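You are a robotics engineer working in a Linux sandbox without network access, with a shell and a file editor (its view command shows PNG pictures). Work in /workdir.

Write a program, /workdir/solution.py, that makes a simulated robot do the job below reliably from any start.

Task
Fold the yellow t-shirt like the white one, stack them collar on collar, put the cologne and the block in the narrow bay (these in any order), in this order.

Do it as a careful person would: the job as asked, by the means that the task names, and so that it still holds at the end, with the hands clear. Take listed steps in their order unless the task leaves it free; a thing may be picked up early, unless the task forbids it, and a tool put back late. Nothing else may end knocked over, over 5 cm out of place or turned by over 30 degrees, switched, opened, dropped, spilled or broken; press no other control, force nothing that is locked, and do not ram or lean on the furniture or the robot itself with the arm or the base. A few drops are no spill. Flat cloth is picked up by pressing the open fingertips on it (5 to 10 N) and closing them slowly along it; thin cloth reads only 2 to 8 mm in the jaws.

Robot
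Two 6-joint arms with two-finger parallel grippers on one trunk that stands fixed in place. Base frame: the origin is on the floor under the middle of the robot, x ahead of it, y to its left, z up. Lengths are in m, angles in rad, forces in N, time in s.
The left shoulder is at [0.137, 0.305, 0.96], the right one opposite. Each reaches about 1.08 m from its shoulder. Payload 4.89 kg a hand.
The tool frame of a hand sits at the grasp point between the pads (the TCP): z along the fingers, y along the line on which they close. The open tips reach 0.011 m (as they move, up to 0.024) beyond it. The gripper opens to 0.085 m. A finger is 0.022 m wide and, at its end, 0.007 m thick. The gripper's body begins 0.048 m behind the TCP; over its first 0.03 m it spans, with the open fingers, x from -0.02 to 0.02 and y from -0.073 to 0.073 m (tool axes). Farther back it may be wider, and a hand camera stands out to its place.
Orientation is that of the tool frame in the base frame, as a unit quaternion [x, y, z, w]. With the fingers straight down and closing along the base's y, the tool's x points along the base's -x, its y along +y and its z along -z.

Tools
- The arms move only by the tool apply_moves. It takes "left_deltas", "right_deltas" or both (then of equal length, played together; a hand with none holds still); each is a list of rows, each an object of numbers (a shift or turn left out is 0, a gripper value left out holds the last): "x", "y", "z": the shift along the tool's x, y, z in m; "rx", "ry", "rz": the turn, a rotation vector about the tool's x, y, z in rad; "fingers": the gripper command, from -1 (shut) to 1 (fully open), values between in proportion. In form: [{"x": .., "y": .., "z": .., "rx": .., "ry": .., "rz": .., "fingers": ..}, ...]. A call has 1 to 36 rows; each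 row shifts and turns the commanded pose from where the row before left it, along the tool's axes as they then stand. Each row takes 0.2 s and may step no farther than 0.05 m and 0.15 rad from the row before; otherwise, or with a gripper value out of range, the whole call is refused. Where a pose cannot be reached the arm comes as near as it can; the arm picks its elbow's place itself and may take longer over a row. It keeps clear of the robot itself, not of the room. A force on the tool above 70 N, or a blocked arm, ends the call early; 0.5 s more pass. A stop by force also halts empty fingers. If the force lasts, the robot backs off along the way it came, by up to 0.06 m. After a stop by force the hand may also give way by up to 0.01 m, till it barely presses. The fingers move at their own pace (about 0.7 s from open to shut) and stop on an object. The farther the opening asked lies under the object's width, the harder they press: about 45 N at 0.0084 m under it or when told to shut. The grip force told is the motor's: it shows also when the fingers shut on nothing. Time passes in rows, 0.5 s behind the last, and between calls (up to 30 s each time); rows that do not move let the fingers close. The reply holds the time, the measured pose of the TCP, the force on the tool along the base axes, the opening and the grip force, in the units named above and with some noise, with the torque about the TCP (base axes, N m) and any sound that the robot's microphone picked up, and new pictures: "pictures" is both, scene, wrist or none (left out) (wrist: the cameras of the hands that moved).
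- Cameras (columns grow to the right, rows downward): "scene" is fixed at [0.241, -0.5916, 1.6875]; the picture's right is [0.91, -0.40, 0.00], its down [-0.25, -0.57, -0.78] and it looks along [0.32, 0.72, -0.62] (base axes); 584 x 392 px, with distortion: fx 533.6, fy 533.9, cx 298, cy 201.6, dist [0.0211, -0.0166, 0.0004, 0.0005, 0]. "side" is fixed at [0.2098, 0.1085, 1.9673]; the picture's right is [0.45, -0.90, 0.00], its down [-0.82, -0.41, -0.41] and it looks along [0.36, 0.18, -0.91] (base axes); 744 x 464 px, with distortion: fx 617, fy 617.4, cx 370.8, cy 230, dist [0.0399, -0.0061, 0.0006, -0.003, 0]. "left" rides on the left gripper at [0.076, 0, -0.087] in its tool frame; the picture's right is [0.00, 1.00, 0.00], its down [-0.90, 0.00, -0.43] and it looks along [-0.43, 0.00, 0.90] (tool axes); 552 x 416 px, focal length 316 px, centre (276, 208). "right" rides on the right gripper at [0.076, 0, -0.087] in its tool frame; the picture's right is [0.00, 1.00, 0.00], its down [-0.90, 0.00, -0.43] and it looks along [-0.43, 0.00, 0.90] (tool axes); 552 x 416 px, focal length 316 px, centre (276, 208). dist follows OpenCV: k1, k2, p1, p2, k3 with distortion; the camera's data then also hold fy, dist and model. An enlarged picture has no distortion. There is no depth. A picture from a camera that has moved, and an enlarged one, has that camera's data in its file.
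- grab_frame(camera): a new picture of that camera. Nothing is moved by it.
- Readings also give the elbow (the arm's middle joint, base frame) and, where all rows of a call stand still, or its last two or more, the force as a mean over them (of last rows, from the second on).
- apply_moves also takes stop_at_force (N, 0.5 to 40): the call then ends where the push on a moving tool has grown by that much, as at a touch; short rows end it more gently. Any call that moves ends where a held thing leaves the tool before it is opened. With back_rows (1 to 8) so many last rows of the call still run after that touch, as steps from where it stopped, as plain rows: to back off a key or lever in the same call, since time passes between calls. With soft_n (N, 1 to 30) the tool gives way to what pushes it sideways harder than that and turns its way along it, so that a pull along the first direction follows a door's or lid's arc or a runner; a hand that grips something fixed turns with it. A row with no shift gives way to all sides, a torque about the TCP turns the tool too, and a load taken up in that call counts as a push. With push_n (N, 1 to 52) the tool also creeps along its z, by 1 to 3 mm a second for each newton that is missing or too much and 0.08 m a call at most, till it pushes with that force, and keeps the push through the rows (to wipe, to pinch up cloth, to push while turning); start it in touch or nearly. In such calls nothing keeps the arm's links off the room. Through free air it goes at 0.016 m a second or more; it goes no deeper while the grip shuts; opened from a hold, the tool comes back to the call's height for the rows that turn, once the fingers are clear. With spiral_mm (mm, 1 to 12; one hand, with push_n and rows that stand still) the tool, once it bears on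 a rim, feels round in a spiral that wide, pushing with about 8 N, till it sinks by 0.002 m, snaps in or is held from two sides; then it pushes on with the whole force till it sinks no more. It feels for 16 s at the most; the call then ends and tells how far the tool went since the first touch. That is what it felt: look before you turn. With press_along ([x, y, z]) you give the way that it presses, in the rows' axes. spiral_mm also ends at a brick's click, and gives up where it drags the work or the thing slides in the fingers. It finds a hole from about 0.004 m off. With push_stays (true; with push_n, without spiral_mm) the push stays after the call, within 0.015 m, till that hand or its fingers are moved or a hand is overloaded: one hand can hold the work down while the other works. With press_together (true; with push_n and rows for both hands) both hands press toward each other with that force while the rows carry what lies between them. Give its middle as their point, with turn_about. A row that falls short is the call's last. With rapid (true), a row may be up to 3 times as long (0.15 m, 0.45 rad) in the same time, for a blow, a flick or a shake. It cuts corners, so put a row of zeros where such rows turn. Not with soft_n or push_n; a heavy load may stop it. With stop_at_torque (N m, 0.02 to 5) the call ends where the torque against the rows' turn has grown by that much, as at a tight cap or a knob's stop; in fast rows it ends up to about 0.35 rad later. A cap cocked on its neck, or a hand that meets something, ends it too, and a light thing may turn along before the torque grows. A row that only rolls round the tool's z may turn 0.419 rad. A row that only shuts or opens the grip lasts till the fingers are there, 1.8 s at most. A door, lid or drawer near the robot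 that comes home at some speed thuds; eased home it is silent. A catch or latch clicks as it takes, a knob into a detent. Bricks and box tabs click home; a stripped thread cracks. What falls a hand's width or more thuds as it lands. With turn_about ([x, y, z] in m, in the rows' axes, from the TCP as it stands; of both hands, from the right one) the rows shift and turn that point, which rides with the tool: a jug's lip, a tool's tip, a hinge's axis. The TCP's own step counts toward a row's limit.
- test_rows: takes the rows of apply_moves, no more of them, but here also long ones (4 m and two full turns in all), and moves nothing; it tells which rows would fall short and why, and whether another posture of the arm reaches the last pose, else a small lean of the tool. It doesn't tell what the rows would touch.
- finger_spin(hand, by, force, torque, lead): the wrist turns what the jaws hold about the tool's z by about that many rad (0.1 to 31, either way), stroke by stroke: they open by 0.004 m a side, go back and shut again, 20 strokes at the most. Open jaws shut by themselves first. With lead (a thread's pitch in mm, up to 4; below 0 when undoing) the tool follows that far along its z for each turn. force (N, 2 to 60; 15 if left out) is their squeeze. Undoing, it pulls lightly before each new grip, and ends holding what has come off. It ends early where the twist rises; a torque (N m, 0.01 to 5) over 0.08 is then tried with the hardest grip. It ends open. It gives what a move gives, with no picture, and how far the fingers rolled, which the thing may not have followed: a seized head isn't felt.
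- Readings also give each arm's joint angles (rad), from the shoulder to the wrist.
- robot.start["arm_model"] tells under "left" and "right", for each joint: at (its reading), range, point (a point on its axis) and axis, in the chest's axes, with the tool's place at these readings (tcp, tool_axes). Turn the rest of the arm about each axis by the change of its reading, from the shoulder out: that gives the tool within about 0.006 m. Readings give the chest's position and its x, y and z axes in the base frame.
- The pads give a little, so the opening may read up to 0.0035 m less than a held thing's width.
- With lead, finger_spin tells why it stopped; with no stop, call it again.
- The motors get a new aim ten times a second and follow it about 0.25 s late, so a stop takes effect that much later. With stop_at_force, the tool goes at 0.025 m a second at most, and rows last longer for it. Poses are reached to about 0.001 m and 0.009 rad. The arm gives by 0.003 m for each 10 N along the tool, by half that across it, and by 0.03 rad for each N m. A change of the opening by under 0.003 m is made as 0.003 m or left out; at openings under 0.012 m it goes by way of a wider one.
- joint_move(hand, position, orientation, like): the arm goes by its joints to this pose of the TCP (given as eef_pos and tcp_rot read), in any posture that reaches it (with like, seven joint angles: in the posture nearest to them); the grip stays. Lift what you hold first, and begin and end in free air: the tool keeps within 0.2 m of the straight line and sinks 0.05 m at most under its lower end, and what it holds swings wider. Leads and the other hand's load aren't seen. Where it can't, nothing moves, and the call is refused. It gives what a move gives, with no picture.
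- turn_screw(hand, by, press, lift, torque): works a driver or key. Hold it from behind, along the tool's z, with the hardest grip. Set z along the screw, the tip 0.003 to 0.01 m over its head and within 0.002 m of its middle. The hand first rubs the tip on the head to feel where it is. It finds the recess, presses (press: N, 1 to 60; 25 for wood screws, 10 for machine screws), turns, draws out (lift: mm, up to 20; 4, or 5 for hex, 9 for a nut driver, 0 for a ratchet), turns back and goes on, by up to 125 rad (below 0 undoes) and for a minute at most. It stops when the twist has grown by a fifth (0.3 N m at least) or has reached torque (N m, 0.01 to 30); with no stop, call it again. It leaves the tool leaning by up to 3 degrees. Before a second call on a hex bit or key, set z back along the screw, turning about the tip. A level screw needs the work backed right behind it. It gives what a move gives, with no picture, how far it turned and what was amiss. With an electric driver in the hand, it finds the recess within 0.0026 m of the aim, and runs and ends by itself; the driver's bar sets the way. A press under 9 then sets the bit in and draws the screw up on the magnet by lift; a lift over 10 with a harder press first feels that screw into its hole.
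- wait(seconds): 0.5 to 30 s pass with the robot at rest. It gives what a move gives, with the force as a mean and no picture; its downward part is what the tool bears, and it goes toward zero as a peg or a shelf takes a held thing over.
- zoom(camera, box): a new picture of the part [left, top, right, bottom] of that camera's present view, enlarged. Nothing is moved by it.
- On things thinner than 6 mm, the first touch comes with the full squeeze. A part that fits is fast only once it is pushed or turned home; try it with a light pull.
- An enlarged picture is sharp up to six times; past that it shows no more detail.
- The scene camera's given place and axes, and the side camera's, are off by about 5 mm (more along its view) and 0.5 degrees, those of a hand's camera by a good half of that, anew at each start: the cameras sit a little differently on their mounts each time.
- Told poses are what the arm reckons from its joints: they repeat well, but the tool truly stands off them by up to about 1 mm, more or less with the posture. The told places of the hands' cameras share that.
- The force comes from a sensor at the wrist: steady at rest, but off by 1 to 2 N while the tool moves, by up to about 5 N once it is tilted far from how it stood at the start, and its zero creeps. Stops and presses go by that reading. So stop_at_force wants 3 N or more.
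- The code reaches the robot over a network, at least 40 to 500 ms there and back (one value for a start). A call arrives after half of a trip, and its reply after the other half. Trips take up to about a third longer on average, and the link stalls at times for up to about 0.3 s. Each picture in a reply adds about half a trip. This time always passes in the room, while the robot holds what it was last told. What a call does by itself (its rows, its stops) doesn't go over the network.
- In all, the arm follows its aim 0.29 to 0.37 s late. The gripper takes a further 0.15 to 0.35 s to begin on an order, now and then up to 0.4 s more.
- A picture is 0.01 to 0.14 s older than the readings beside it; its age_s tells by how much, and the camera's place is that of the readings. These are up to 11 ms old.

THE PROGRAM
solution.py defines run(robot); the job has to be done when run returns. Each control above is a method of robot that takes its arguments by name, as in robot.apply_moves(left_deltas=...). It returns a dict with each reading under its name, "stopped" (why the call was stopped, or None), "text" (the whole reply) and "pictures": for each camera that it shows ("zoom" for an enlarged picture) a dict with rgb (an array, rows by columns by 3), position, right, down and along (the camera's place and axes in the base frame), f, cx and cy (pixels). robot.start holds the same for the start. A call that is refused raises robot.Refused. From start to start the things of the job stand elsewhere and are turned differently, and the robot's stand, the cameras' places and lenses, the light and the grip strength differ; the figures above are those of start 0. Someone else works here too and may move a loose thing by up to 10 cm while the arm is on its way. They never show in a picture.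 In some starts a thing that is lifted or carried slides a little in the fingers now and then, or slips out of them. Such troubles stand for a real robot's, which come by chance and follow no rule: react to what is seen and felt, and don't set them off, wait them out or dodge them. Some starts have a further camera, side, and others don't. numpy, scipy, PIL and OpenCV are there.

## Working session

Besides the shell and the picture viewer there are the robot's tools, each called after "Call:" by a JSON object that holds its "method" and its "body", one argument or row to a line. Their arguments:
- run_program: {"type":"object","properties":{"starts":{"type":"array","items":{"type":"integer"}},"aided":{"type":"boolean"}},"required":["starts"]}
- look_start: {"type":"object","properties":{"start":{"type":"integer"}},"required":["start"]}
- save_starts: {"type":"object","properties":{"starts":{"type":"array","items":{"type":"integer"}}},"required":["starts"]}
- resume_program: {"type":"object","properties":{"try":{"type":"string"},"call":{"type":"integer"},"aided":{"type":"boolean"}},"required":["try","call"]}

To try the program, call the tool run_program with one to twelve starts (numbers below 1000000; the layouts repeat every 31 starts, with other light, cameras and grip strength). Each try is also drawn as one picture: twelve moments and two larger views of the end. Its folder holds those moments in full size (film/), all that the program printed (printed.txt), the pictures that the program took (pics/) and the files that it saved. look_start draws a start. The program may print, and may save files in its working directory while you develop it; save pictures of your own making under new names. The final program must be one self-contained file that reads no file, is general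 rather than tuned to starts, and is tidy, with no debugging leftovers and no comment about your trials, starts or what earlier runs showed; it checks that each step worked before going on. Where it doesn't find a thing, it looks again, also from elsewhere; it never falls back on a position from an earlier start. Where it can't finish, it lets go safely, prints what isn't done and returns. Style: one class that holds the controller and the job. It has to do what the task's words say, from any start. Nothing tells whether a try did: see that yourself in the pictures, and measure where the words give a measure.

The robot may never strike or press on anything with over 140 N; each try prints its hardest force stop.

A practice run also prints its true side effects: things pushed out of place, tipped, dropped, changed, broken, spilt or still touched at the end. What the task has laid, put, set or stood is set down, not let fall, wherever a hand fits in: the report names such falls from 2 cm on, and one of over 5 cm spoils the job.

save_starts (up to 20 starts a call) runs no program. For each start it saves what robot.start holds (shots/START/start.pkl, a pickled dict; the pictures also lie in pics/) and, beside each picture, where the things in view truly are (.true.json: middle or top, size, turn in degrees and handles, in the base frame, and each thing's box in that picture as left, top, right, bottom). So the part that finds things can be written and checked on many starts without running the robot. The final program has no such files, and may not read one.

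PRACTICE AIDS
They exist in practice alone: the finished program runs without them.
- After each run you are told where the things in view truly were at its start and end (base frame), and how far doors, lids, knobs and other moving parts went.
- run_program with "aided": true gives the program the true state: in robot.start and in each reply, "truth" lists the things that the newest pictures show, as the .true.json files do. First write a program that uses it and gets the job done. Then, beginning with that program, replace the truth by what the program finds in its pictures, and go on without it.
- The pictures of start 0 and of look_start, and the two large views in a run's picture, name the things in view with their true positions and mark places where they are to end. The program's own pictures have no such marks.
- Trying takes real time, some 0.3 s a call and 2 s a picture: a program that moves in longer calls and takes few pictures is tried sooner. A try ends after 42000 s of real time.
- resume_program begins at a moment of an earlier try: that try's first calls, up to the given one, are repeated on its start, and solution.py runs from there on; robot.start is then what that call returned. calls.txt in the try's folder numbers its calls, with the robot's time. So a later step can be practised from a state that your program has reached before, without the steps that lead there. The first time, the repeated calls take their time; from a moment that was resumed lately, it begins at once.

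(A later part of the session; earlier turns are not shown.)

```bash
cd /workdir && sed -n 1,125p src/b_see.py
```

```text
    # ---------------------------------------------------------------- pictures

    @staticmethod
    def project(picture, points):
        """Pixel places of points in the base frame."""
        offset = np.asarray(points, float) - picture['position']
        depth = np.maximum(offset @ picture['along'], 1e-3)
        x, y = offset @ picture['right'] / depth, offset @ picture['down'] / depth
        if picture.get('dist') is not None:
            k1, k2, p1, p2, k3 = picture['dist']
            r2 = np.minimum(x * x + y * y, 1.0)
            gain = 1 + k1 * r2 + k2 * r2 ** 2 + k3 * r2 ** 3
            x, y = (x * gain + 2 * p1 * x * y + p2 * (r2 + 2 * x * x),
                    y * gain + p1 * (r2 + 2 * y * y) + 2 * p2 * x * y)
        pixels = np.stack([picture['cx'] + picture['f'] * x, picture['cy'] + picture.get('fy', picture['f']) * y], -1)
        return np.clip(pixels, -1e4, 1e4)

    @staticmethod
    def ray(picture, pixels):
        pixels = np.asarray(pixels, float)
        x, y = (pixels[..., 0] - picture['cx']) / picture['f'], (pixels[..., 1] - picture['cy']) / picture['f']
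        return unit(x[..., None] * picture['right'] + y[..., None] * picture['down'] + picture['along'])

    def unproject(self, picture, pixels, z):
        """Where the rays through pixels meet the level z."""
        ray = self.ray(picture, pixels)
        return (picture['position'] + ray * ((z - picture['position'][2]) / np.minimum(ray[..., 2:], -0.05)))[..., :2]

    def prepare(self, picture, camera):
        """Add to a picture the mask of the pixels that the robot does not hide."""
        picture = dict(picture, raw=picture['rgb'], camera=camera)
        hidden = np.zeros(picture['rgb'].shape[:2], np.uint8)
        for hand in HANDS:
            pose = self.now(hand)
            tcp, turn = self.frame(pose)
            gap = self.width(hand) / 2
            for side in (-1, 1):
                box = [[x, side * y, z] for x, z, ys in ((0.014, 0.026 - 0.15 * gap, (gap - 0.003, gap + 0.012)),
                                                         (0.022, -0.02, (gap - 0.006, gap + 0.03)),
                                                         (0.024, -0.06, (0.0, 0.075)))
                       for y in ys for x in (x, -x)]
                pixels = self.project(picture, tcp + np.array(box) @ turn.T)
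                cv2.fillConvexPoly(hidden, cv2.convexHull(pixels.astype(np.int32)), 1)
            if hand != camera:
                for point in self.body(hand, pose):
                    depth = (point - picture['position']) @ picture['along']
                    if depth > 0.1:
                        centre = tuple(int(v) for v in self.project(picture, point))
                        cv2.circle(hidden, centre, int(picture['f'] * 0.08 / depth), 1, -1)
        picture['free'] = ~morph(hidden, cv2.MORPH_DILATE, max(1, picture['f'] / 70))
        return self.balanced(picture)

    def balanced(self, picture):
        """The picture with its colour cast and its brightness evened out, so that the table is mid grey."""
        picture, camera = dict(picture, rgb=picture['raw']), picture['camera']
        if self.table:
            grid = self.grid(self.table['corner'] + self.table['size'] / 2 @ self.table['axes'], 1.4, 0.01)
            rgb, valid = self.rectify(picture, grid, self.z)
            bare = valid & (self.table_margin(grid) > 0.02) & (np.ptp(rgb, axis=-1) < 0.25 * rgb.max(-1))
            if self.tray:
                bare &= self.outside(self.tray, grid) > 0.02
            if bare.sum() > 150:
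                self.gains[camera] = 128 / np.median(rgb[bare], 0)
        return dict(picture, rgb=picture['rgb'].astype(np.float32) * np.float32(self.gains.get(camera, 1.0)))

    def snap(self, camera):
        return self.prepare(self.read(self.robot.grab_frame(camera=camera))['pictures'][camera], camera)

    @staticmethod
    def grid(centre, size, step):
        """Table places of the cells of a square map; seen from above, x runs along its columns."""
        ticks = (np.arange(int(size / step)) + 0.5) * step - size / 2
        return np.stack(np.meshgrid(centre[0] + ticks, centre[1] - ticks), -1)

    @staticmethod
    def place_of(grid, cells):
        step = grid[0, 1, 0] - grid[0, 0, 0]
        return grid[0, 0] + np.asarray(cells, float) * [step, -step]

    @staticmethod
    def cell_of(grid, places):
        step = grid[0, 1, 0] - grid[0, 0, 0]
        return (np.asarray(places) - grid[0, 0]) / [step, -step]

    def rectify(self, picture, grid, z):
        """The picture as a map of the level z, and where it is valid."""
        pixels = self.project(picture, at_height(grid, z)).astype(np.float32)
        colour = cv2.remap(picture['rgb'], pixels, None, cv2.INTER_CUBIC, borderMode=cv2.BORDER_REPLICATE)
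        return colour.astype(np.float32), cv2.remap(picture['free'].astype(np.uint8), pixels, None, cv2.INTER_NEAREST) > 0

    @staticmethod
    def coloured(rgb, colour):
        """Mask of the pixels of one of the job's colours."""
        r, g, b = np.moveaxis(cv2.GaussianBlur(rgb.astype(np.float32), (0, 0), 0.8) + 4, -1, 0)
        if colour == 'yellow':
            return (b < 0.56 * r) & (b < 0.62 * g) & (g > 0.66 * r) & (g < 1.04 * r) & (r > 40)
        if colour == 'red':
            return (g < 0.62 * r) & (b < 0.64 * r) & (b > 0.68 * g) & (r > 45)
        if colour == 'orange':
            return (g < 0.64 * r) & (b < 0.5 * r) & (r > 60)
        if colour == 'teal':
            return (r < 0.78 * g) & (b > 0.82 * g) & (b < 1.25 * g) & (g < 135)
        return (r < 0.77 * b) & (b - g > 0.44 * (g - r) + 1) & (g > 0.68 * b) & (g > r) & (b > 62)

    def blob(self, picture, colour):
        """Pixel at the middle of the largest patch of a colour, or None."""
        patch = largest(morph(self.coloured(picture['rgb'], colour) & picture['free'], cv2.MORPH_OPEN, 2))
        return np.argwhere(patch).mean(0)[::-1] if patch.sum() > 250 else None

    def view_pose(self, hand, target, height, yaw=None):
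        """A reachable pose from which the hand camera looks at a table place as steeply as it can."""
        bearing = self.bearing(hand, target)
        options = np.array([(back, tilt, h) for back in np.arange(-0.04, 0.5, 0.02)
                            for tilt in np.arange(-0.3, 1.1, 0.05) for h in height * np.array([1.0, 0.9, 0.8])])
        back, tilt, h = options.T
        off_axis = np.arctan2(back, h) - tilt - 0.445
        facing = bearing if yaw is None else yaw
        poses = np.zeros((len(options), 7))
        poses[:, 3], poses[:, 4:6], poses[:, 6] = facing, tilt[:, None] * heading(facing), OPEN
        tcp, turn = self.frame(poses)
        poses[:, :3] = at_height(target - back[:, None] * heading(facing), self.z + h) - tcp - turn @ CAMERA
        cost = abs(np.arctan2(back, h)) + 4 * abs(off_axis + 0.16) + 1.5 * (1 - h / height)
        cost[~self.feasible(hand, poses, 0.02) | (self.distance(hand, poses) < 0.3)] = np.inf
        if not np.isfinite(cost.min()):
```

```bash
cd /workdir && cat src/d_cloth.py | head -260
```

```text
    # ---------------------------------------------------------------- seeing the shirt

    def see_shirt(self):
        """A map of the yellow shirt from above, pieced together from as many views as it takes."""
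        hand, z = self.nearer_hand(self.shirt_at), self.z + LEVELS[self.shape]
        picture = first = self.look(self.shirt_at, 0.52, hand)
        if self.blob(picture, 'yellow') is None:
            self.shirt_at = self.unproject(*self.search('yellow', [self.snap('scene')]), z)
            picture, hand = self.look(self.shirt_at, 0.52), self.nearer_hand(self.shirt_at)
        grid = self.grid(self.shirt_at, 0.9, MAP_STEP)
        rgb, valid = self.rectify(picture, grid, z)
        for _ in range(4):
            mask = self.shirt_mask(rgb, valid)
            if not mask.any():
                raise Failed('the yellow t-shirt is out of sight')
            more, seen = self.rectify(self.enlarged(hand, picture, at_height(grid[mask][::20], z)), grid, z)
            rgb[seen] = more[seen]
            cut = morph(mask, cv2.MORPH_DILATE, 4) & ~valid
            if cut.sum() < 40:
                break
            picture = self.look(grid[largest(cut)].mean(0), 0.52, hand)
            more, seen = self.rectify(picture, grid, z)
            rgb[seen & ~valid] = more[seen & ~valid]
            valid |= seen
        view = self.describe(grid, rgb, self.shirt_mask(rgb, valid))
        if (self.table_margin(grid[view['mask']]) > 0).mean() < 0.2:
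            raise Failed('the yellow t-shirt is no longer on the table')
        self.shirt_at, self.shirt_outline = grid[view['mask']].mean(0), view['outline'][::4]
        return dict(view, picture=first)

    def describe(self, grid, rgb, mask):
        """The map with the shirt's outline (anticlockwise, a point every 2 mm), stitched edges, creases and print."""
        rim = max(cv2.findContours(mask.astype(np.uint8), cv2.RETR_EXTERNAL, cv2.CHAIN_APPROX_NONE)[0], key=len)
        rim = ndimage.gaussian_filter1d(self.place_of(grid, rim[:, 0]), 2, axis=0, mode='wrap')
        if (left_of(rim) * np.roll(rim, -1, 0)).sum() < 0:
            rim = rim[::-1]
        run = np.concatenate([[0], np.cumsum(length(np.diff(rim, axis=0)))])
        outline = np.stack([np.interp(np.arange(0, run[-1], 0.002), run, rim[:, k]) for k in (0, 1)], -1)
        inward = left_of(unit(np.roll(outline, -5, 0) - np.roll(outline, 5, 0)))
        light = np.log(np.maximum(rgb[..., :2].sum(-1), 0) + 8)
        depths = np.arange(0.002, 0.0215, 0.001)
        places = (outline[:, None, None] + depths[:, None, None] * inward[:, None, None]
                  + np.linspace(-0.006, 0.006, 7)[:, None] * left_of(inward)[:, None, None])
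        profile = self.sample(grid, light, places).mean(-1)
        groove = np.minimum(profile[:, :-6], profile[:, 6:]) - profile[:, 3:-3]
        groove = ndimage.maximum_filter1d(groove, 3, axis=1)
        groove = ndimage.median_filter(groove, (11, 1), mode='wrap')
        red = cv2.GaussianBlur(np.log(np.maximum(rgb[..., 0], 0) + 8), (0, 0), 1.3)
        shade = cv2.morphologyEx(red, cv2.MORPH_BLACKHAT, disc(9)) * morph(mask, cv2.MORPH_ERODE, 5)
        beyond = (ndimage.distance_transform_edt(~mask) - ndimage.distance_transform_edt(mask)) * MAP_STEP
        printed = self.coloured(rgb, 'orange') & morph(mask, cv2.MORPH_ERODE, 4)
        sun = largest(morph(printed, cv2.MORPH_OPEN, 8))
        whole = sun.any() and ndimage.distance_transform_edt(sun).max() > 18
        return dict(grid=grid, rgb=rgb, mask=mask, outline=outline, inward=inward, groove=groove, shade=shade, beyond=beyond,
                    face_up=printed.sum() > 120, print=grid[sun].mean(0) if whole else None)

    def sample(self, grid, image, places):
        cells = self.cell_of(grid, places)
        return ndimage.map_coordinates(image, [cells[..., 1], cells[..., 0]], order=1, mode='nearest')

    def shirt_mask(self, rgb, valid):
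        yellow = morph(self.coloured(rgb, 'yellow') & valid, cv2.MORPH_OPEN, 2)
        yellow |= self.coloured(rgb, 'orange') & valid & morph(yellow, cv2.MORPH_CLOSE, 25)
        return ndimage.binary_fill_holes(largest(morph(yellow, cv2.MORPH_CLOSE, 1)))

    def enlarged(self, hand, picture, points):
        """An enlarged picture of the part of a hand's view that holds some points."""
        pixels, size = self.project(picture, points), np.array(picture['rgb'].shape[1::-1])
        box = np.concatenate([np.clip(pixels.min(0) - 12, 0, size - 40), np.clip(pixels.max(0) + 12, 40, size)])
        return self.prepare(self.robot.zoom(camera=hand, box=[int(v) for v in box])['pictures']['zoom'], hand)

    @staticmethod
    def corners(view):
        """The outline's corners; those of hem and cuffs have most merit, being square, smooth and stitched along a straight edge."""
        outline, steps = view['outline'], np.arange(1, 41)
        back, ahead = (unit(np.roll(outline, shift, 0) - outline) for shift in (12, -12))
        turn = wrap(angle_of(ahead) - angle_of(-back))
        creases, found = view['grid'][view['shade'] > 0.2], []
        for i in np.flatnonzero((turn == ndimage.maximum_filter1d(turn, 21, mode='wrap')) & (turn > 0.65)):
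            sides = []
            for sign, edge in ((-1, back[i]), (1, ahead[i])):
                index = (i + sign * steps) % len(outline)
                points, groove = outline[index] - outline[index[4]], np.median(view['groove'][index[4:20]], 0)
                straight = np.cumprod(abs(points[4:] @ left_of(unit(points[17]))) < 0.004 + 0.00012 * steps[4:]).mean()
                row = 1 + groove[1:11].argmax()
                others = np.where(abs(np.arange(len(groove)) - row) > 3, groove, 0).max()
                goes_on = np.median(view['groove'][index[20:], row - 1:row + 2], 0).max()
                sides.append((np.clip(groove[row] / 0.06, 0, 1) * (0.35 + 0.65 * straight) + 5 * np.clip(goes_on, 0, 0.05) * straight
                              - 8 * np.clip(others - 0.02, 0, 0.04), sign, edge))
            stitching, _, edge = max(sides)
            rough = min((length(creases - outline[i]) < 0.04).sum() / 150, 0.7)
            found.append(dict(point=outline[i], place=outline[i] + 0.022 * unit(back[i] + ahead[i]), edge=edge,
                              merit=stitching - 0.5 * abs(turn[i] - 1.65) - 0.7 * rough))
        return found

    def rated_corners(self, view, failures):
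        """The corners and how promising they are; after failures others than those held before are tried."""
        corners = self.corners(view)
        return corners, [corner['merit'] + 1.5 * length(corner['point'] - self.shirt_at) + 0.1 * failures * np.sin(2.4 * self.moves * (i + 1))
                         - 0.4 * bool(failures) * any(length(corner['place'] - place) < 0.05 for place in self.let_go_at)
                         for i, corner in enumerate(corners)]

    @staticmethod
    def pattern(shape):
        """Points round one of the shirt's shapes, with inward normals, edge names and sides."""
        rows, (half, names) = [], SHAPES[shape]
        for side in (1, -1):
            for name, a, b in zip(names, half * [1, side], half[1:] * [1, side]):
                count = int(round(length(b - a) / 0.008))
                rows += [(a + (b - a) * (i + 0.5) / count, -side * left_of(unit(b - a)), name, side) for i in range(count)]
        return [np.array(column) for column in zip(*rows)]

    def fit_pattern(self, view, shape='flat'):
        """Lay a shape over the part of the shirt that matches it best, and tell which edges lie in place."""
        points, normals, names, sides = self.pattern(shape)
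        stitched = np.isin(names, ('hem', 'cuff', 'collar'))
        weights = np.where(stitched, 1.6, 1.0)
        outline, inward, marked = view['outline'], view['inward'], view['groove'].max(1) > STITCH
        low = outline.min(0) - 0.6
        guesses = []
        for angle in np.radians(np.arange(0, 360, 5)):
            axes = np.array([heading(angle), left_of(heading(angle))])
            i, k = np.nonzero((normals @ axes @ inward[::4].T > 0.975) & (stitched[:, None] == marked[::4]))
            cells = ((outline[::4][k] - (points[i] - [0.25, 0]) @ axes - low) / 0.012).astype(int)
            votes = np.zeros((180, 180))
            np.add.at(votes, tuple(cells.T), weights[i])
            votes = ndimage.uniform_filter(votes, 2)
            if view['print'] is not None:
                cell = np.round((view['print'] - (PRINT - [0.25, 0]) @ axes - low) / 0.012).astype(int)
                votes[cell[0] - 2:cell[0] + 3, cell[1] - 2:cell[1] + 3] *= 1.5
            peak = np.unravel_index(votes.argmax(), votes.shape)
            guesses.append((votes[peak], angle, low + np.array(peak) * 0.012 - 0.25 * axes[0]))
        tree = spatial.cKDTree(np.hstack([outline, 0.02 * inward]))
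        inner = view['grid'][::10, ::10][view['mask'][::10, ::10]]
        hull = np.concatenate([points[sides == 1], points[sides == -1][::-1]]).astype(np.float32)
        fits = []
        for _, angle, origin in sorted(guesses, key=lambda guess: -guess[0])[:14]:
            for reach in (0.025, 0.02, 0.016, 0.014, 0.014, 0.014):
                axes = np.array([heading(angle), left_of(heading(angle))])
                placed, facing = origin + points @ axes, normals @ axes
                miss, nearest = tree.query(np.hstack([placed, 0.02 * facing]))
                agree = np.where(marked[nearest] == stitched, 1.0, 0.35)
                pull = weights * agree * np.maximum(1 - (miss / reach) ** 2, 0)
                slopes = np.column_stack([facing, (left_of(placed - placed.mean(0)) * facing).sum(1)])
                gaps = ((outline[nearest] - placed) * facing).sum(1)
                if view['print'] is not None:
                    sun = origin + PRINT @ axes
                    slopes = np.vstack([slopes, np.column_stack([np.eye(2), left_of(sun - placed.mean(0))])])
                    gaps = np.append(gaps, view['print'] - sun)
                    pull = np.append(pull, [12 * max(1 - (length(gaps[-2:]) / 0.04) ** 2, 0)] * 2)
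                weighted = slopes.T * pull * np.where(np.arange(len(pull)) < len(points), 1, 5)
                step = np.linalg.solve(weighted @ slopes + np.diag([0.3, 0.3, 0.005]), weighted @ gaps)
                origin, angle = origin + step[:2] + step[2] * left_of(origin - placed.mean(0)), angle + step[2]
            stray = sum(cv2.pointPolygonTest(hull, tuple(map(float, p)), True) < -0.015 for p in (inner - origin) @ axes.T)
            in_place = {(name, side): np.mean(((miss < 0.018) & (marked[nearest] | ~stitched))[(names == name) & (sides == side)])
                        for name, side in set(zip(names, sides))}
            fits.append(dict(score=(pull.sum() - 0.12 * stray) / weights.sum(), shape=shape, origin=origin, axes=axes, in_place=in_place))
        return max(fits, key=lambda fit: fit['score'])

    @staticmethod
    def in_shirt(fit, points):
        """Coordinates from the hem to the collar and across."""
        return (points - fit['origin']) @ fit['axes'].T

    def shortfall(self, view, fit, *edges):
        """How far the cloth stops short of some edges of a fitted shape."""
        points, _, names, _ = self.pattern(fit['shape'])
        return np.percentile(self.sample(view['grid'], view['beyond'], fit['origin'] + points[np.isin(names, edges)] @ fit['axes']), 92)

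    def creased(self, view, fit, along, across, depth=0.15):
        """Area in square centimetres of the shadows of creases within a part of the shirt."""
        places = self.in_shirt(fit, view['grid'][view['shade'] > depth])
        return ((places[:, 0] > along[0]) & (places[:, 0] < along[1]) & (abs(places[:, 1]) < across)).sum() * MAP_STEP ** 2 * 1e4

    # ---------------------------------------------------------------- handling cloth

    def pinch_pose(self, hand, place, across=None, opening=2 * PLEAT, strictness=1.0, turn=0.0, beside=None, level=0.0):
        """(cost, pose) for pinching cloth, if possible with the jaws closing along 'across'."""
        yaws = (0.0 if across is None else angle_of(across)) + np.radians(np.arange(0, 360, 7.5))
        poses = self.upright_poses(hand, place, self.z + level + 0.002, yaws, np.arange(-0.6, 0.76, 0.05), opening).reshape(-1, 7)
        room, rolled = self.clearance(poses), poses[:, 3] - self.neutral(hand, place)
        cost = 0.6 * length(poses[:, 4:6]) + 0.1 * abs(rolled)
        cost += 30 * np.maximum(0.015 - room, 0)
        if across is not None:
            cost += strictness * 2 * np.arcsin(np.minimum(abs(heading(poses[:, 3]) @ unit(across)), 1)) ** 2
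        good = self.feasible(hand, poses, 0.005) & (room >= 0.003) & (abs(rolled + turn) < MOST_ROLL)
        good &= bool(level) or self.table_margin(place) > 0.005
        if beside and good.any():
            cost[good] += 40 * np.maximum(0.01 - self.arm_gap({**beside, hand: poses[good]}), 0)
        cost[~good] = np.inf
        return cost.min(), poses[cost.argmin()]

    def contact(self, pose, opening):
        """The pose with this opening, raised or lowered so that its lowest fingertip is at the pose's height."""
        facing = heading(pose[3])
        rise = 0.011 * abs(pose[4:6] @ facing) + (opening / 2 + 0.004) * abs(pose[4:6] @ left_of(facing))
        return self.shifted(pose, [0, 0, 0.9 * rise - 1.6 * opening ** 2], opening=opening)

    def pinch(self, poses, press=0.0015, height=TRAY_HEIGHT + 0.004, clearance=0.1):
        """Feel down from a height, press the open fingertips on the cloth and close them along it; true if all hands hold cloth."""
        above = {hand: self.contact(self.shifted(pose, z=self.z + height), pose[6]) for hand, pose in poses.items()}
        if not self.travel(above, clearance):
            return False
        for hand in poses:
            self.touch_down(hand, height + 0.008)
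        down = {hand: self.now(hand) for hand in poses}
        for _ in range(3):
            parts = [part for part in (0.65, 0.3, 0.0) if not part or part * 0.036 < min(map(self.width, poses))]
            if not self.move({hand: [self.shifted(down[hand], [0, 0, 1.6 * (1 - part ** 2) * pose[6] ** 2 - press], opening=pose[6] * part)
                                     for part in parts] for hand, pose in poses.items()}, rest=2):
                break
        return all(self.holds_cloth(hand) for hand in poses)

    def holds_cloth(self, hand):
        return 0.0008 < self.width(hand) < 0.018

    def release(self, hands, opening=0.04, height=0.09):
        """Open the jaws where they stand, which spreads the pinched pleat again, and lift the hands."""
        paths = {}
        for hand in hands:
            pose = self.now(hand)
            pose[2] -= self.contact(pose, 0.0)[2] - pose[2]
            paths[hand] = [self.contact(pose, opening * part) for part in (0.5, 1.0)]
            paths[hand] += [paths[hand][-1]] + [self.shifted(paths[hand][-1], [0, 0, rise]) for rise in (0.015, height)]
        if paths:
            self.move(paths)

    def trailing(self, poses, way, most=0.5):
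        """The poses with the fingers pointing back against a way of travel, as far as the arms allow."""
        for amount in np.linspace(most, 0, 6):
            result, beyond = {}, {}
            for hand, pose in poses.items():
                trials = np.repeat([pose], 6, 0)
                trials[:, 4:6] = -way * np.linspace(amount, 0, 6)[:, None]
                ahead = trials + np.pad(0.02 * way, (0, 5))
                leans = self.leaned(hand, ahead) + [9 * (not self.feasible(hand, self.within_reach(hand, pose))) for pose in ahead]
                result[hand] = self.contact(self.within_reach(hand, trials[np.argmin(leans + np.linspace(0, amount, 6))]), 0.0)
                beyond[hand] = self.shifted(result[hand], 0.03 * way)
            if len(poses) == 1 or self.arm_gap(beyond) > 0.01:
                break
        return result

    def slip_off(self, hands, way, wipe=0.03):
        """Let go of a fold and stroke on over it, so that the pinched pleat lies down in the direction of travel."""
        paths = {}
        for hand in hands:
            pose = self.shifted(self.now(hand), opening=0.026)
            pose[2] += max(self.contact(pose, 0.026)[2] - self.contact(pose, 0.0)[2], 0)
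            paths[hand] = [pose] * 3 + [self.shifted(pose, [*(wipe * way), rise]) for rise in (0.0, 0.02, 0.08)]
        self.move(paths, speed=0.15)

    def put_down(self):
        """Lay down whatever the hands still hold of the shirt, and let go."""
        shut = [hand for hand in HANDS if self.opening[hand] < 0.03]
        high = [hand for hand in shut if self.holds_cloth(hand) and self.now(hand)[2] > self.z + 0.08]
        if len(high) == 2:
            self.move({hand: [self.within_reach(hand, self.shifted(self.now(hand), z=self.z + 0.07))] for hand in high}, speed=0.15)
        if len(high) == 1:
            self.release(set(shut) - set(high))
```

```bash
cd /workdir && sed -n 260,500p src/d_cloth.py
```

```text
            self.release(set(shut) - set(high))
            self.go_home([other_than(high[0])])
            self.trail_down(high[0])
        else:
            self.release(shut)

    def trail_down(self, hand):
        """Lift the shirt with one hand and lay it down drawn out, so that both hands reach its ends."""
        plan, start = self.plan_lay(CORNER_HOLD), self.now(hand)
        line, base = np.linspace(plan[other_than(hand)][1], plan[hand][1], 8), self.arms[hand]['base'][:2]

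        def drawn_in(place, reach):
            return base + (place - base) * min(1.0, reach / self.distance(hand, place))

        first, last = drawn_in(line[np.maximum(self.distance(hand, line), 0.98).argmin()], 0.95), line[-1]
        way = [(start[:2], max(start[2] - self.z, 0.25)), (drawn_in(start[:2], 0.9), LONGEST + 0.03), (first, LONGEST + 0.03),
               (first, LONGEST - 0.1), (last, 0.08), (last, 0.03)]
        rolled = start[3] - self.neutral(hand, start)
        self.shirt_at, self.shape, self.let_go_at = (first + last) / 2, 'flat', [last]
        poses = [self.within_reach(hand, self.pose(hand, at_height(place, self.z + height), self.neutral(hand, place) + rolled, opening=0.0))
                 for place, height in way]
        if self.move({hand: poses}, speed=0.2) and self.holds_cloth(hand):
            self.move({hand: poses[-2:]}, speed=0.2)
        self.release([hand])

    def pinch_room(self, places):
        """How far places lie within that part of the table on which cloth can be pinched."""
        return np.minimum(self.table_margin(places), self.outside(self.tray, places) - 0.025)

    def draw_out(self, view):
        """Take the shirt by one of its corners, also off the pile, and lay it down drawn out."""
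        places = view['grid'][::6, ::6][view['beyond'][::6, ::6] < -0.013]
        on_pile = np.max([self.outside(self.pile, places) + 0.008, self.outside(self.tray, places) + 0.033,
                          0.033 - self.outside(self.bay, places)], 0) < 0
        worth = np.max([merit - 15 * length(places - corner['place']) for corner, merit in zip(*self.rated_corners(view, 1))]
                       + [np.full(len(places), -3.0)], 0)
        worth -= 10 * np.maximum(np.min([self.distance(hand, places) for hand in HANDS], 0) - 0.95, 0)
        worth -= 9 * ~(on_pile | (self.pinch_room(places) > 0.015))
        for best in np.argsort(-worth)[::8]:
            hand, pose = self.best_pinch(places[best], None, level=on_pile[best] * (TRAY_HEIGHT + 0.006))
            if hand:
                break
        else:
            raise Failed('the shirt is out of reach')
        self.note('drawing the shirt out by one corner')
        self.let_go_at, self.pulls = [places[best]], 0
        if self.pinch({hand: pose}, **dict(height=STACK_HEIGHT + 0.017, clearance=0.135) if on_pile[best] else {}):
            self.trail_down(hand)
        else:
            self.release([hand])

    def best_pinch(self, place, across, also=(), **options):
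        """(hand, pose) of the easier pinch at a place, by a hand that reaches the further places as well; no hand if none can."""
        plans = []
        for hand in HANDS:
            cost, pose = self.pinch_pose(hand, place, across, **options)
            cost += sum(10 * max(self.distance(hand, other) - 1.0, 0) for other in also) + self.distance(hand, place)
            plans.append((cost, hand, pose))
        cost, hand, pose = min(plans, key=lambda plan: plan[0])
        return hand if np.isfinite(cost) else None, pose

    def drag(self, hand, pose, goal):
        """Pinch the cloth and pull it across the table to the goal."""
        if self.pinch({hand: pose}):
            shut = self.shifted(self.now(hand), opening=0.0)
            end = self.within_reach(hand, self.pose(hand, at_height(goal, self.z + 0.004), pose[3], opening=0.0))
            self.move({hand: [self.shifted(shut, z=self.z + 0.025), self.shifted(end, z=self.z + 0.025),
                              self.contact(end, 0.0)]}, speed=0.18)
            self.shirt_at = self.shirt_at + goal - pose[:2]
        self.release([hand])

    def crowded(self, outline):
        """By how much an outline of the shirt is too near to the table's edges, the tray and each loose thing."""
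        rooms = [self.table_margin(outline) + 0.02, self.outside(self.tray, outline) - 0.02]
        rooms += [length(outline - thing['place']) - 0.06 for thing in self.things.values()]
        return np.maximum(-np.min(rooms, -1), 0)

    def bring_within_reach(self, view, places, reach=0.99):
        """Pull the whole shirt by its leading edge until each hand can reach its place of it; false if there is no room."""
        shifts, outline = self.grid((0.0, 0.0), 0.9, 0.015).reshape(-1, 2), view['outline']
        lack = self.crowded(outline[::8] + shifts[:, None])
        beyond = np.array([np.maximum(self.distance(hand, place + shifts) - reach, 0.03 - self.pinch_room(place + shifts))
                           for hand, place in places.items()]).clip(0)
        allowed = (lack.T <= np.maximum(self.crowded(outline), 0.015)).all(1) & (beyond.max(0) < 0.045)
        shift = shifts[np.where(allowed, length(shifts) + 4 * lack.sum(0) + 5 * beyond.sum(0), np.inf).argmin()]
        way, grips = unit(shift), outline + 0.022 * view['inward']
        goals, offsets = grips + shift + 0.015 * way, outline - self.shirt_at
        usable = np.min([np.maximum(self.distance(hand, grips), self.distance(hand, goals)) for hand in HANDS], 0) < 1.03
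        usable &= np.minimum(self.pinch_room(grips), self.pinch_room(goals)) > 0.015
        best = np.where(usable, offsets @ way - abs(offsets @ left_of(way)), -np.inf).argmax()
        hand, pose = self.best_pinch(grips[best], left_of(way), [goals[best]], strictness=0.3)
        if not (allowed.any() and usable.any() and hand) or length(shift) < 0.015 or self.pulls >= 2:
            return False
        self.note('pulling the shirt within reach of both hands')
        self.pulls += 1
        self.drag(hand, pose, goals[best])
        return True

    def pair_reach(self, one, other):
        """How far the arms must reach to take one of two places each without crossing."""
        return np.min([np.maximum(self.distance('left', a), self.distance('right', b))
                       + np.maximum(0.2 - unit(a - b) @ self.baseline, 0) * length(a - b) for a, b in ((one, other), (other, one))], 0)

    def likely_gap(self, places):
        """Room between the arms with the fingertips at these places and the hands leaning as they usually do."""
        poses = {}
        for hand, sign in zip(HANDS, (1, -1)):
            height, bearing = places[hand][..., 2:] - self.z, self.bearing(hand, places[hand])[..., None]
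            lean = np.clip(0.3 + 3 * (self.distance(hand, places[hand])[..., None] - 0.8), 0, 0.7 + 2 * height)
            inward = sign * unit(places['right'][..., :2] - places['left'][..., :2])
            poses[hand] = np.concatenate([places[hand], angle_of(inward)[..., None],
                                          lean * heading(bearing[..., 0]) + np.minimum(height, 0.15) * inward, 0 * bearing], -1)
        return self.arm_gap(poses)

    def plan_lay(self, hold, side=None, span=None):
        """Where two hands best lay down a hanging shirt; side tells to which side of their line it comes to lie."""
        span, travel = span or hold['span'], hold['hang']
        half = np.array(hold['half'])
        shape = np.concatenate([half, half[::-1] * [1, -1]])
        rim = [np.linspace(a, b, 4)[:-1] for a, b in zip(shape, np.roll(shape, -1, 0))]
        shape = np.concatenate(rim + [(shape + shape.mean(0)) / 2, [shape.mean(0)]])
        trunk = np.clip(shape, [-1, -0.15], [1, 0.15])
        ends = self.grid(self.table['corner'] + self.table['size'] / 2 @ self.table['axes'], 1.4, 0.015).reshape(-1, 2)
        ends = ends[(self.table_margin(ends) > 0) & (self.outside(self.tray, ends) > 0.02)
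                    & (np.maximum(*(self.distance(hand, ends) for hand in HANDS)) < 1.25)]
        plans, stands = [], self.stacking_stands() if hold is HALF_HOLD else None
        for angle in np.radians(np.arange(0, 360, 5)):
            axes = np.array([heading(angle), left_of(heading(angle))])
            for sign in (side,) if side else (1, -1):
                across = {'left': sign * axes[1], 'right': -sign * axes[1]}
                if across['left'] @ self.baseline < 0.1:
                    continue
                last = {hand: ends + across[hand] * span / 2 for hand in HANDS}
                first = {hand: last[hand] - travel * axes[0] for hand in HANDS}
                slack = np.min([np.minimum(1.05 - self.distance(hand, last[hand]), 1.085 - self.distance(hand, first[hand]))
                                for hand in HANDS], 0)
                keep = np.flatnonzero(slack > -0.12)
                if not len(keep):
                    continue
                cover = ends[keep, None] + shape @ axes
                limits = [slack[keep], self.table_margin(cover).min(1) + 0.03, self.outside(self.tray, cover).min(1),
                          self.table_margin(ends[keep, None] + trunk @ axes).min(1) - 0.005,
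                          1.04 - np.minimum(*(self.distance(hand, cover) for hand in HANDS)).max(1)]
                limits += [self.table['size'][1] - 0.07 - self.on_table(points[hand][keep])[:, 1]
                           for points in (first, last) for hand in HANDS]
                pairs = [[ends[keep] + place @ axes for place in pair] for pair in np.array(hold['next'])]
                if hold is HALF_HOLD:
                    limits += self.stacking_limits(pairs, cover, -axes[0], stands)
                else:
                    limits.append(hold['reach'] - np.min([self.pair_reach(*pair) for pair in pairs], 0))
                limits += [length(cover - thing['place']).min(1) - 0.045 for thing in self.things.values()]
                worst = np.min(limits, 0)
                best = np.argsort(-worst)[:12]
                stations = {hand: np.linspace(at_height(first[hand][keep[best]], self.z + travel),
                                              at_height(last[hand][keep[best]], self.z), 4) for hand in HANDS}
                worst = np.minimum(worst[best], self.likely_gap(stations).min(0) - 0.02)
                i, k = best[worst.argmax()], keep[best[worst.argmax()]]
                plans.append(dict(slack=worst.max(), side=sign, along=axes[0], cover=cover[i],
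                                  **{hand: (first[hand][k], last[hand][k]) for hand in HANDS}))
        if not plans:
            raise Failed('there is no room to spread the shirt')
        plan = max(plans, key=lambda plan: plan['slack'])
        for _ in range(10):
            back = {hand: plan[hand][0] - 0.01 * plan['along'] for hand in HANDS}
            if all(0.42 < self.distance(hand, back[hand]) < 1.08 and self.outside(self.tray, back[hand]) > 0.05
                   and self.on_table(back[hand])[1] < self.table['size'][1] - 0.07 for hand in HANDS):
                plan.update({hand: (back[hand], plan[hand][1]) for hand in HANDS})
        return plan

    def line_of(self, left, right):
        """Direction from the right hand's place to the left one's, counted on from that of the shoulders."""
        return angle_of(self.baseline) + wrap(angle_of(left[:2] - right[:2]) - angle_of(self.baseline))

    def take_hold(self, poses, press=0.0015):
        """Pinch the cloth with both hands; the middle, direction and width of the hold."""
        if not self.pinch(poses, press):
            raise Slipped
        left, right = (poses[hand][:2] for hand in HANDS)
        self.twist = {hand: poses[hand][3] - self.line_of(left, right) for hand in HANDS}
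        return (left + right) / 2, self.line_of(left, right), length(left - right)

    def between(self, middle, line, width, height):
        """Both hands' poses for a hold of this width; they turn with the line between them."""
        poses = {}
        for hand, sign in zip(HANDS, (1, -1)):
            pose = self.pose(hand, at_height(middle + sign * width / 2 * heading(line), self.z + height), 0.0, opening=0.0)
            neutral = self.neutral(hand, pose)
            pose[3] = neutral + np.clip(self.twist[hand] + line - neutral, -MOST_ROLL, MOST_ROLL)
            pose[4:6] = -sign * min(height, 0.15) * heading(line)
            poses[hand] = self.within_reach(hand, pose)
        return poses

    def raised(self, rise):
        return {hand: self.shifted(self.now(hand), [0, 0, rise]) for hand in HANDS}

    def play(self, *stages, **options):
        """Carry the cloth through stages, each with a pose for both hands."""
        stop = self.move({hand: [stage[hand] for stage in stages] for hand in HANDS}, **options)
        if stop and ('left the tool' in stop or 'stop_at_force' not in options) or not all(map(self.holds_cloth, HANDS)):
            raise Slipped

    def pull_taut(self, stages, middle, line, width, longest, height):
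        """Go through stages to a hold, and widen that until the cloth is taut; the width at which it is just so."""
        taut, loose = (self.between(middle, line, span, height) for span in (longest, width))
        for hand in HANDS:
            loose[hand][3:6] = taut[hand][3:6]
        self.play(*stages, loose)
        self.play({hand: self.shifted(self.now(hand), taut[hand][:3] - loose[hand][:3]) for hand in HANDS}, stop_at_force=3.0)
        return length(self.now('left')[:2] - self.now('right')[:2]) - 0.012

    def spread(self, poses, hold, side):
        """Lift the shirt with both hands, pull it taut between them and lay it down flat."""
        plan = self.plan_lay(hold, side)
        start, line, span = self.take_hold(poses)
        self.shape = 'flat'
        over, top = np.mean([plan[hand] for hand in HANDS], (0, 1)), hold['hang'] + 0.02
        direction, span = self.line_of(plan['left'][0], plan['right'][0]), min(span - 0.015, hold['span'])
        lifting = [self.raised(0.03), self.between(0.6 * start + 0.4 * over, 0.75 * line + 0.25 * direction, span, 0.55 * top)]
        span = self.pull_taut(lifting, over, direction, span, hold['longest'], top)
        self.note('the shirt hangs %.2f m wide' % span)
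        if abs(span - hold['span']) > 0.025:
            plan = self.plan_lay(hold, plan['side'], span)
            direction = self.line_of(plan['left'][0], plan['right'][0])
        first, last = np.mean([plan[hand] for hand in HANDS], 0)
        way = length(last - first)
        stages = [self.between(last - left * plan['along'], direction, span, height)
                  for left, height in [(way, top), (0.78 * way, 0.8 * top), *hold['finish']]]
        self.shirt_at, self.let_go_at = plan['cover'][-1], [plan[hand][1] for hand in HANDS]
        if hold is HALF_HOLD:
            self.play(*stages, self.trailing(self.between(last, direction, span, 0.01), plan['along']))
            self.slip_off(HANDS, plan['along'])
            self.shape = 'halved'
        else:
            self.play(*stages, {hand: self.contact(pose, 0.0) for hand, pose in self.between(last, direction, span, 0.003).items()})
            self.release(HANDS)
```

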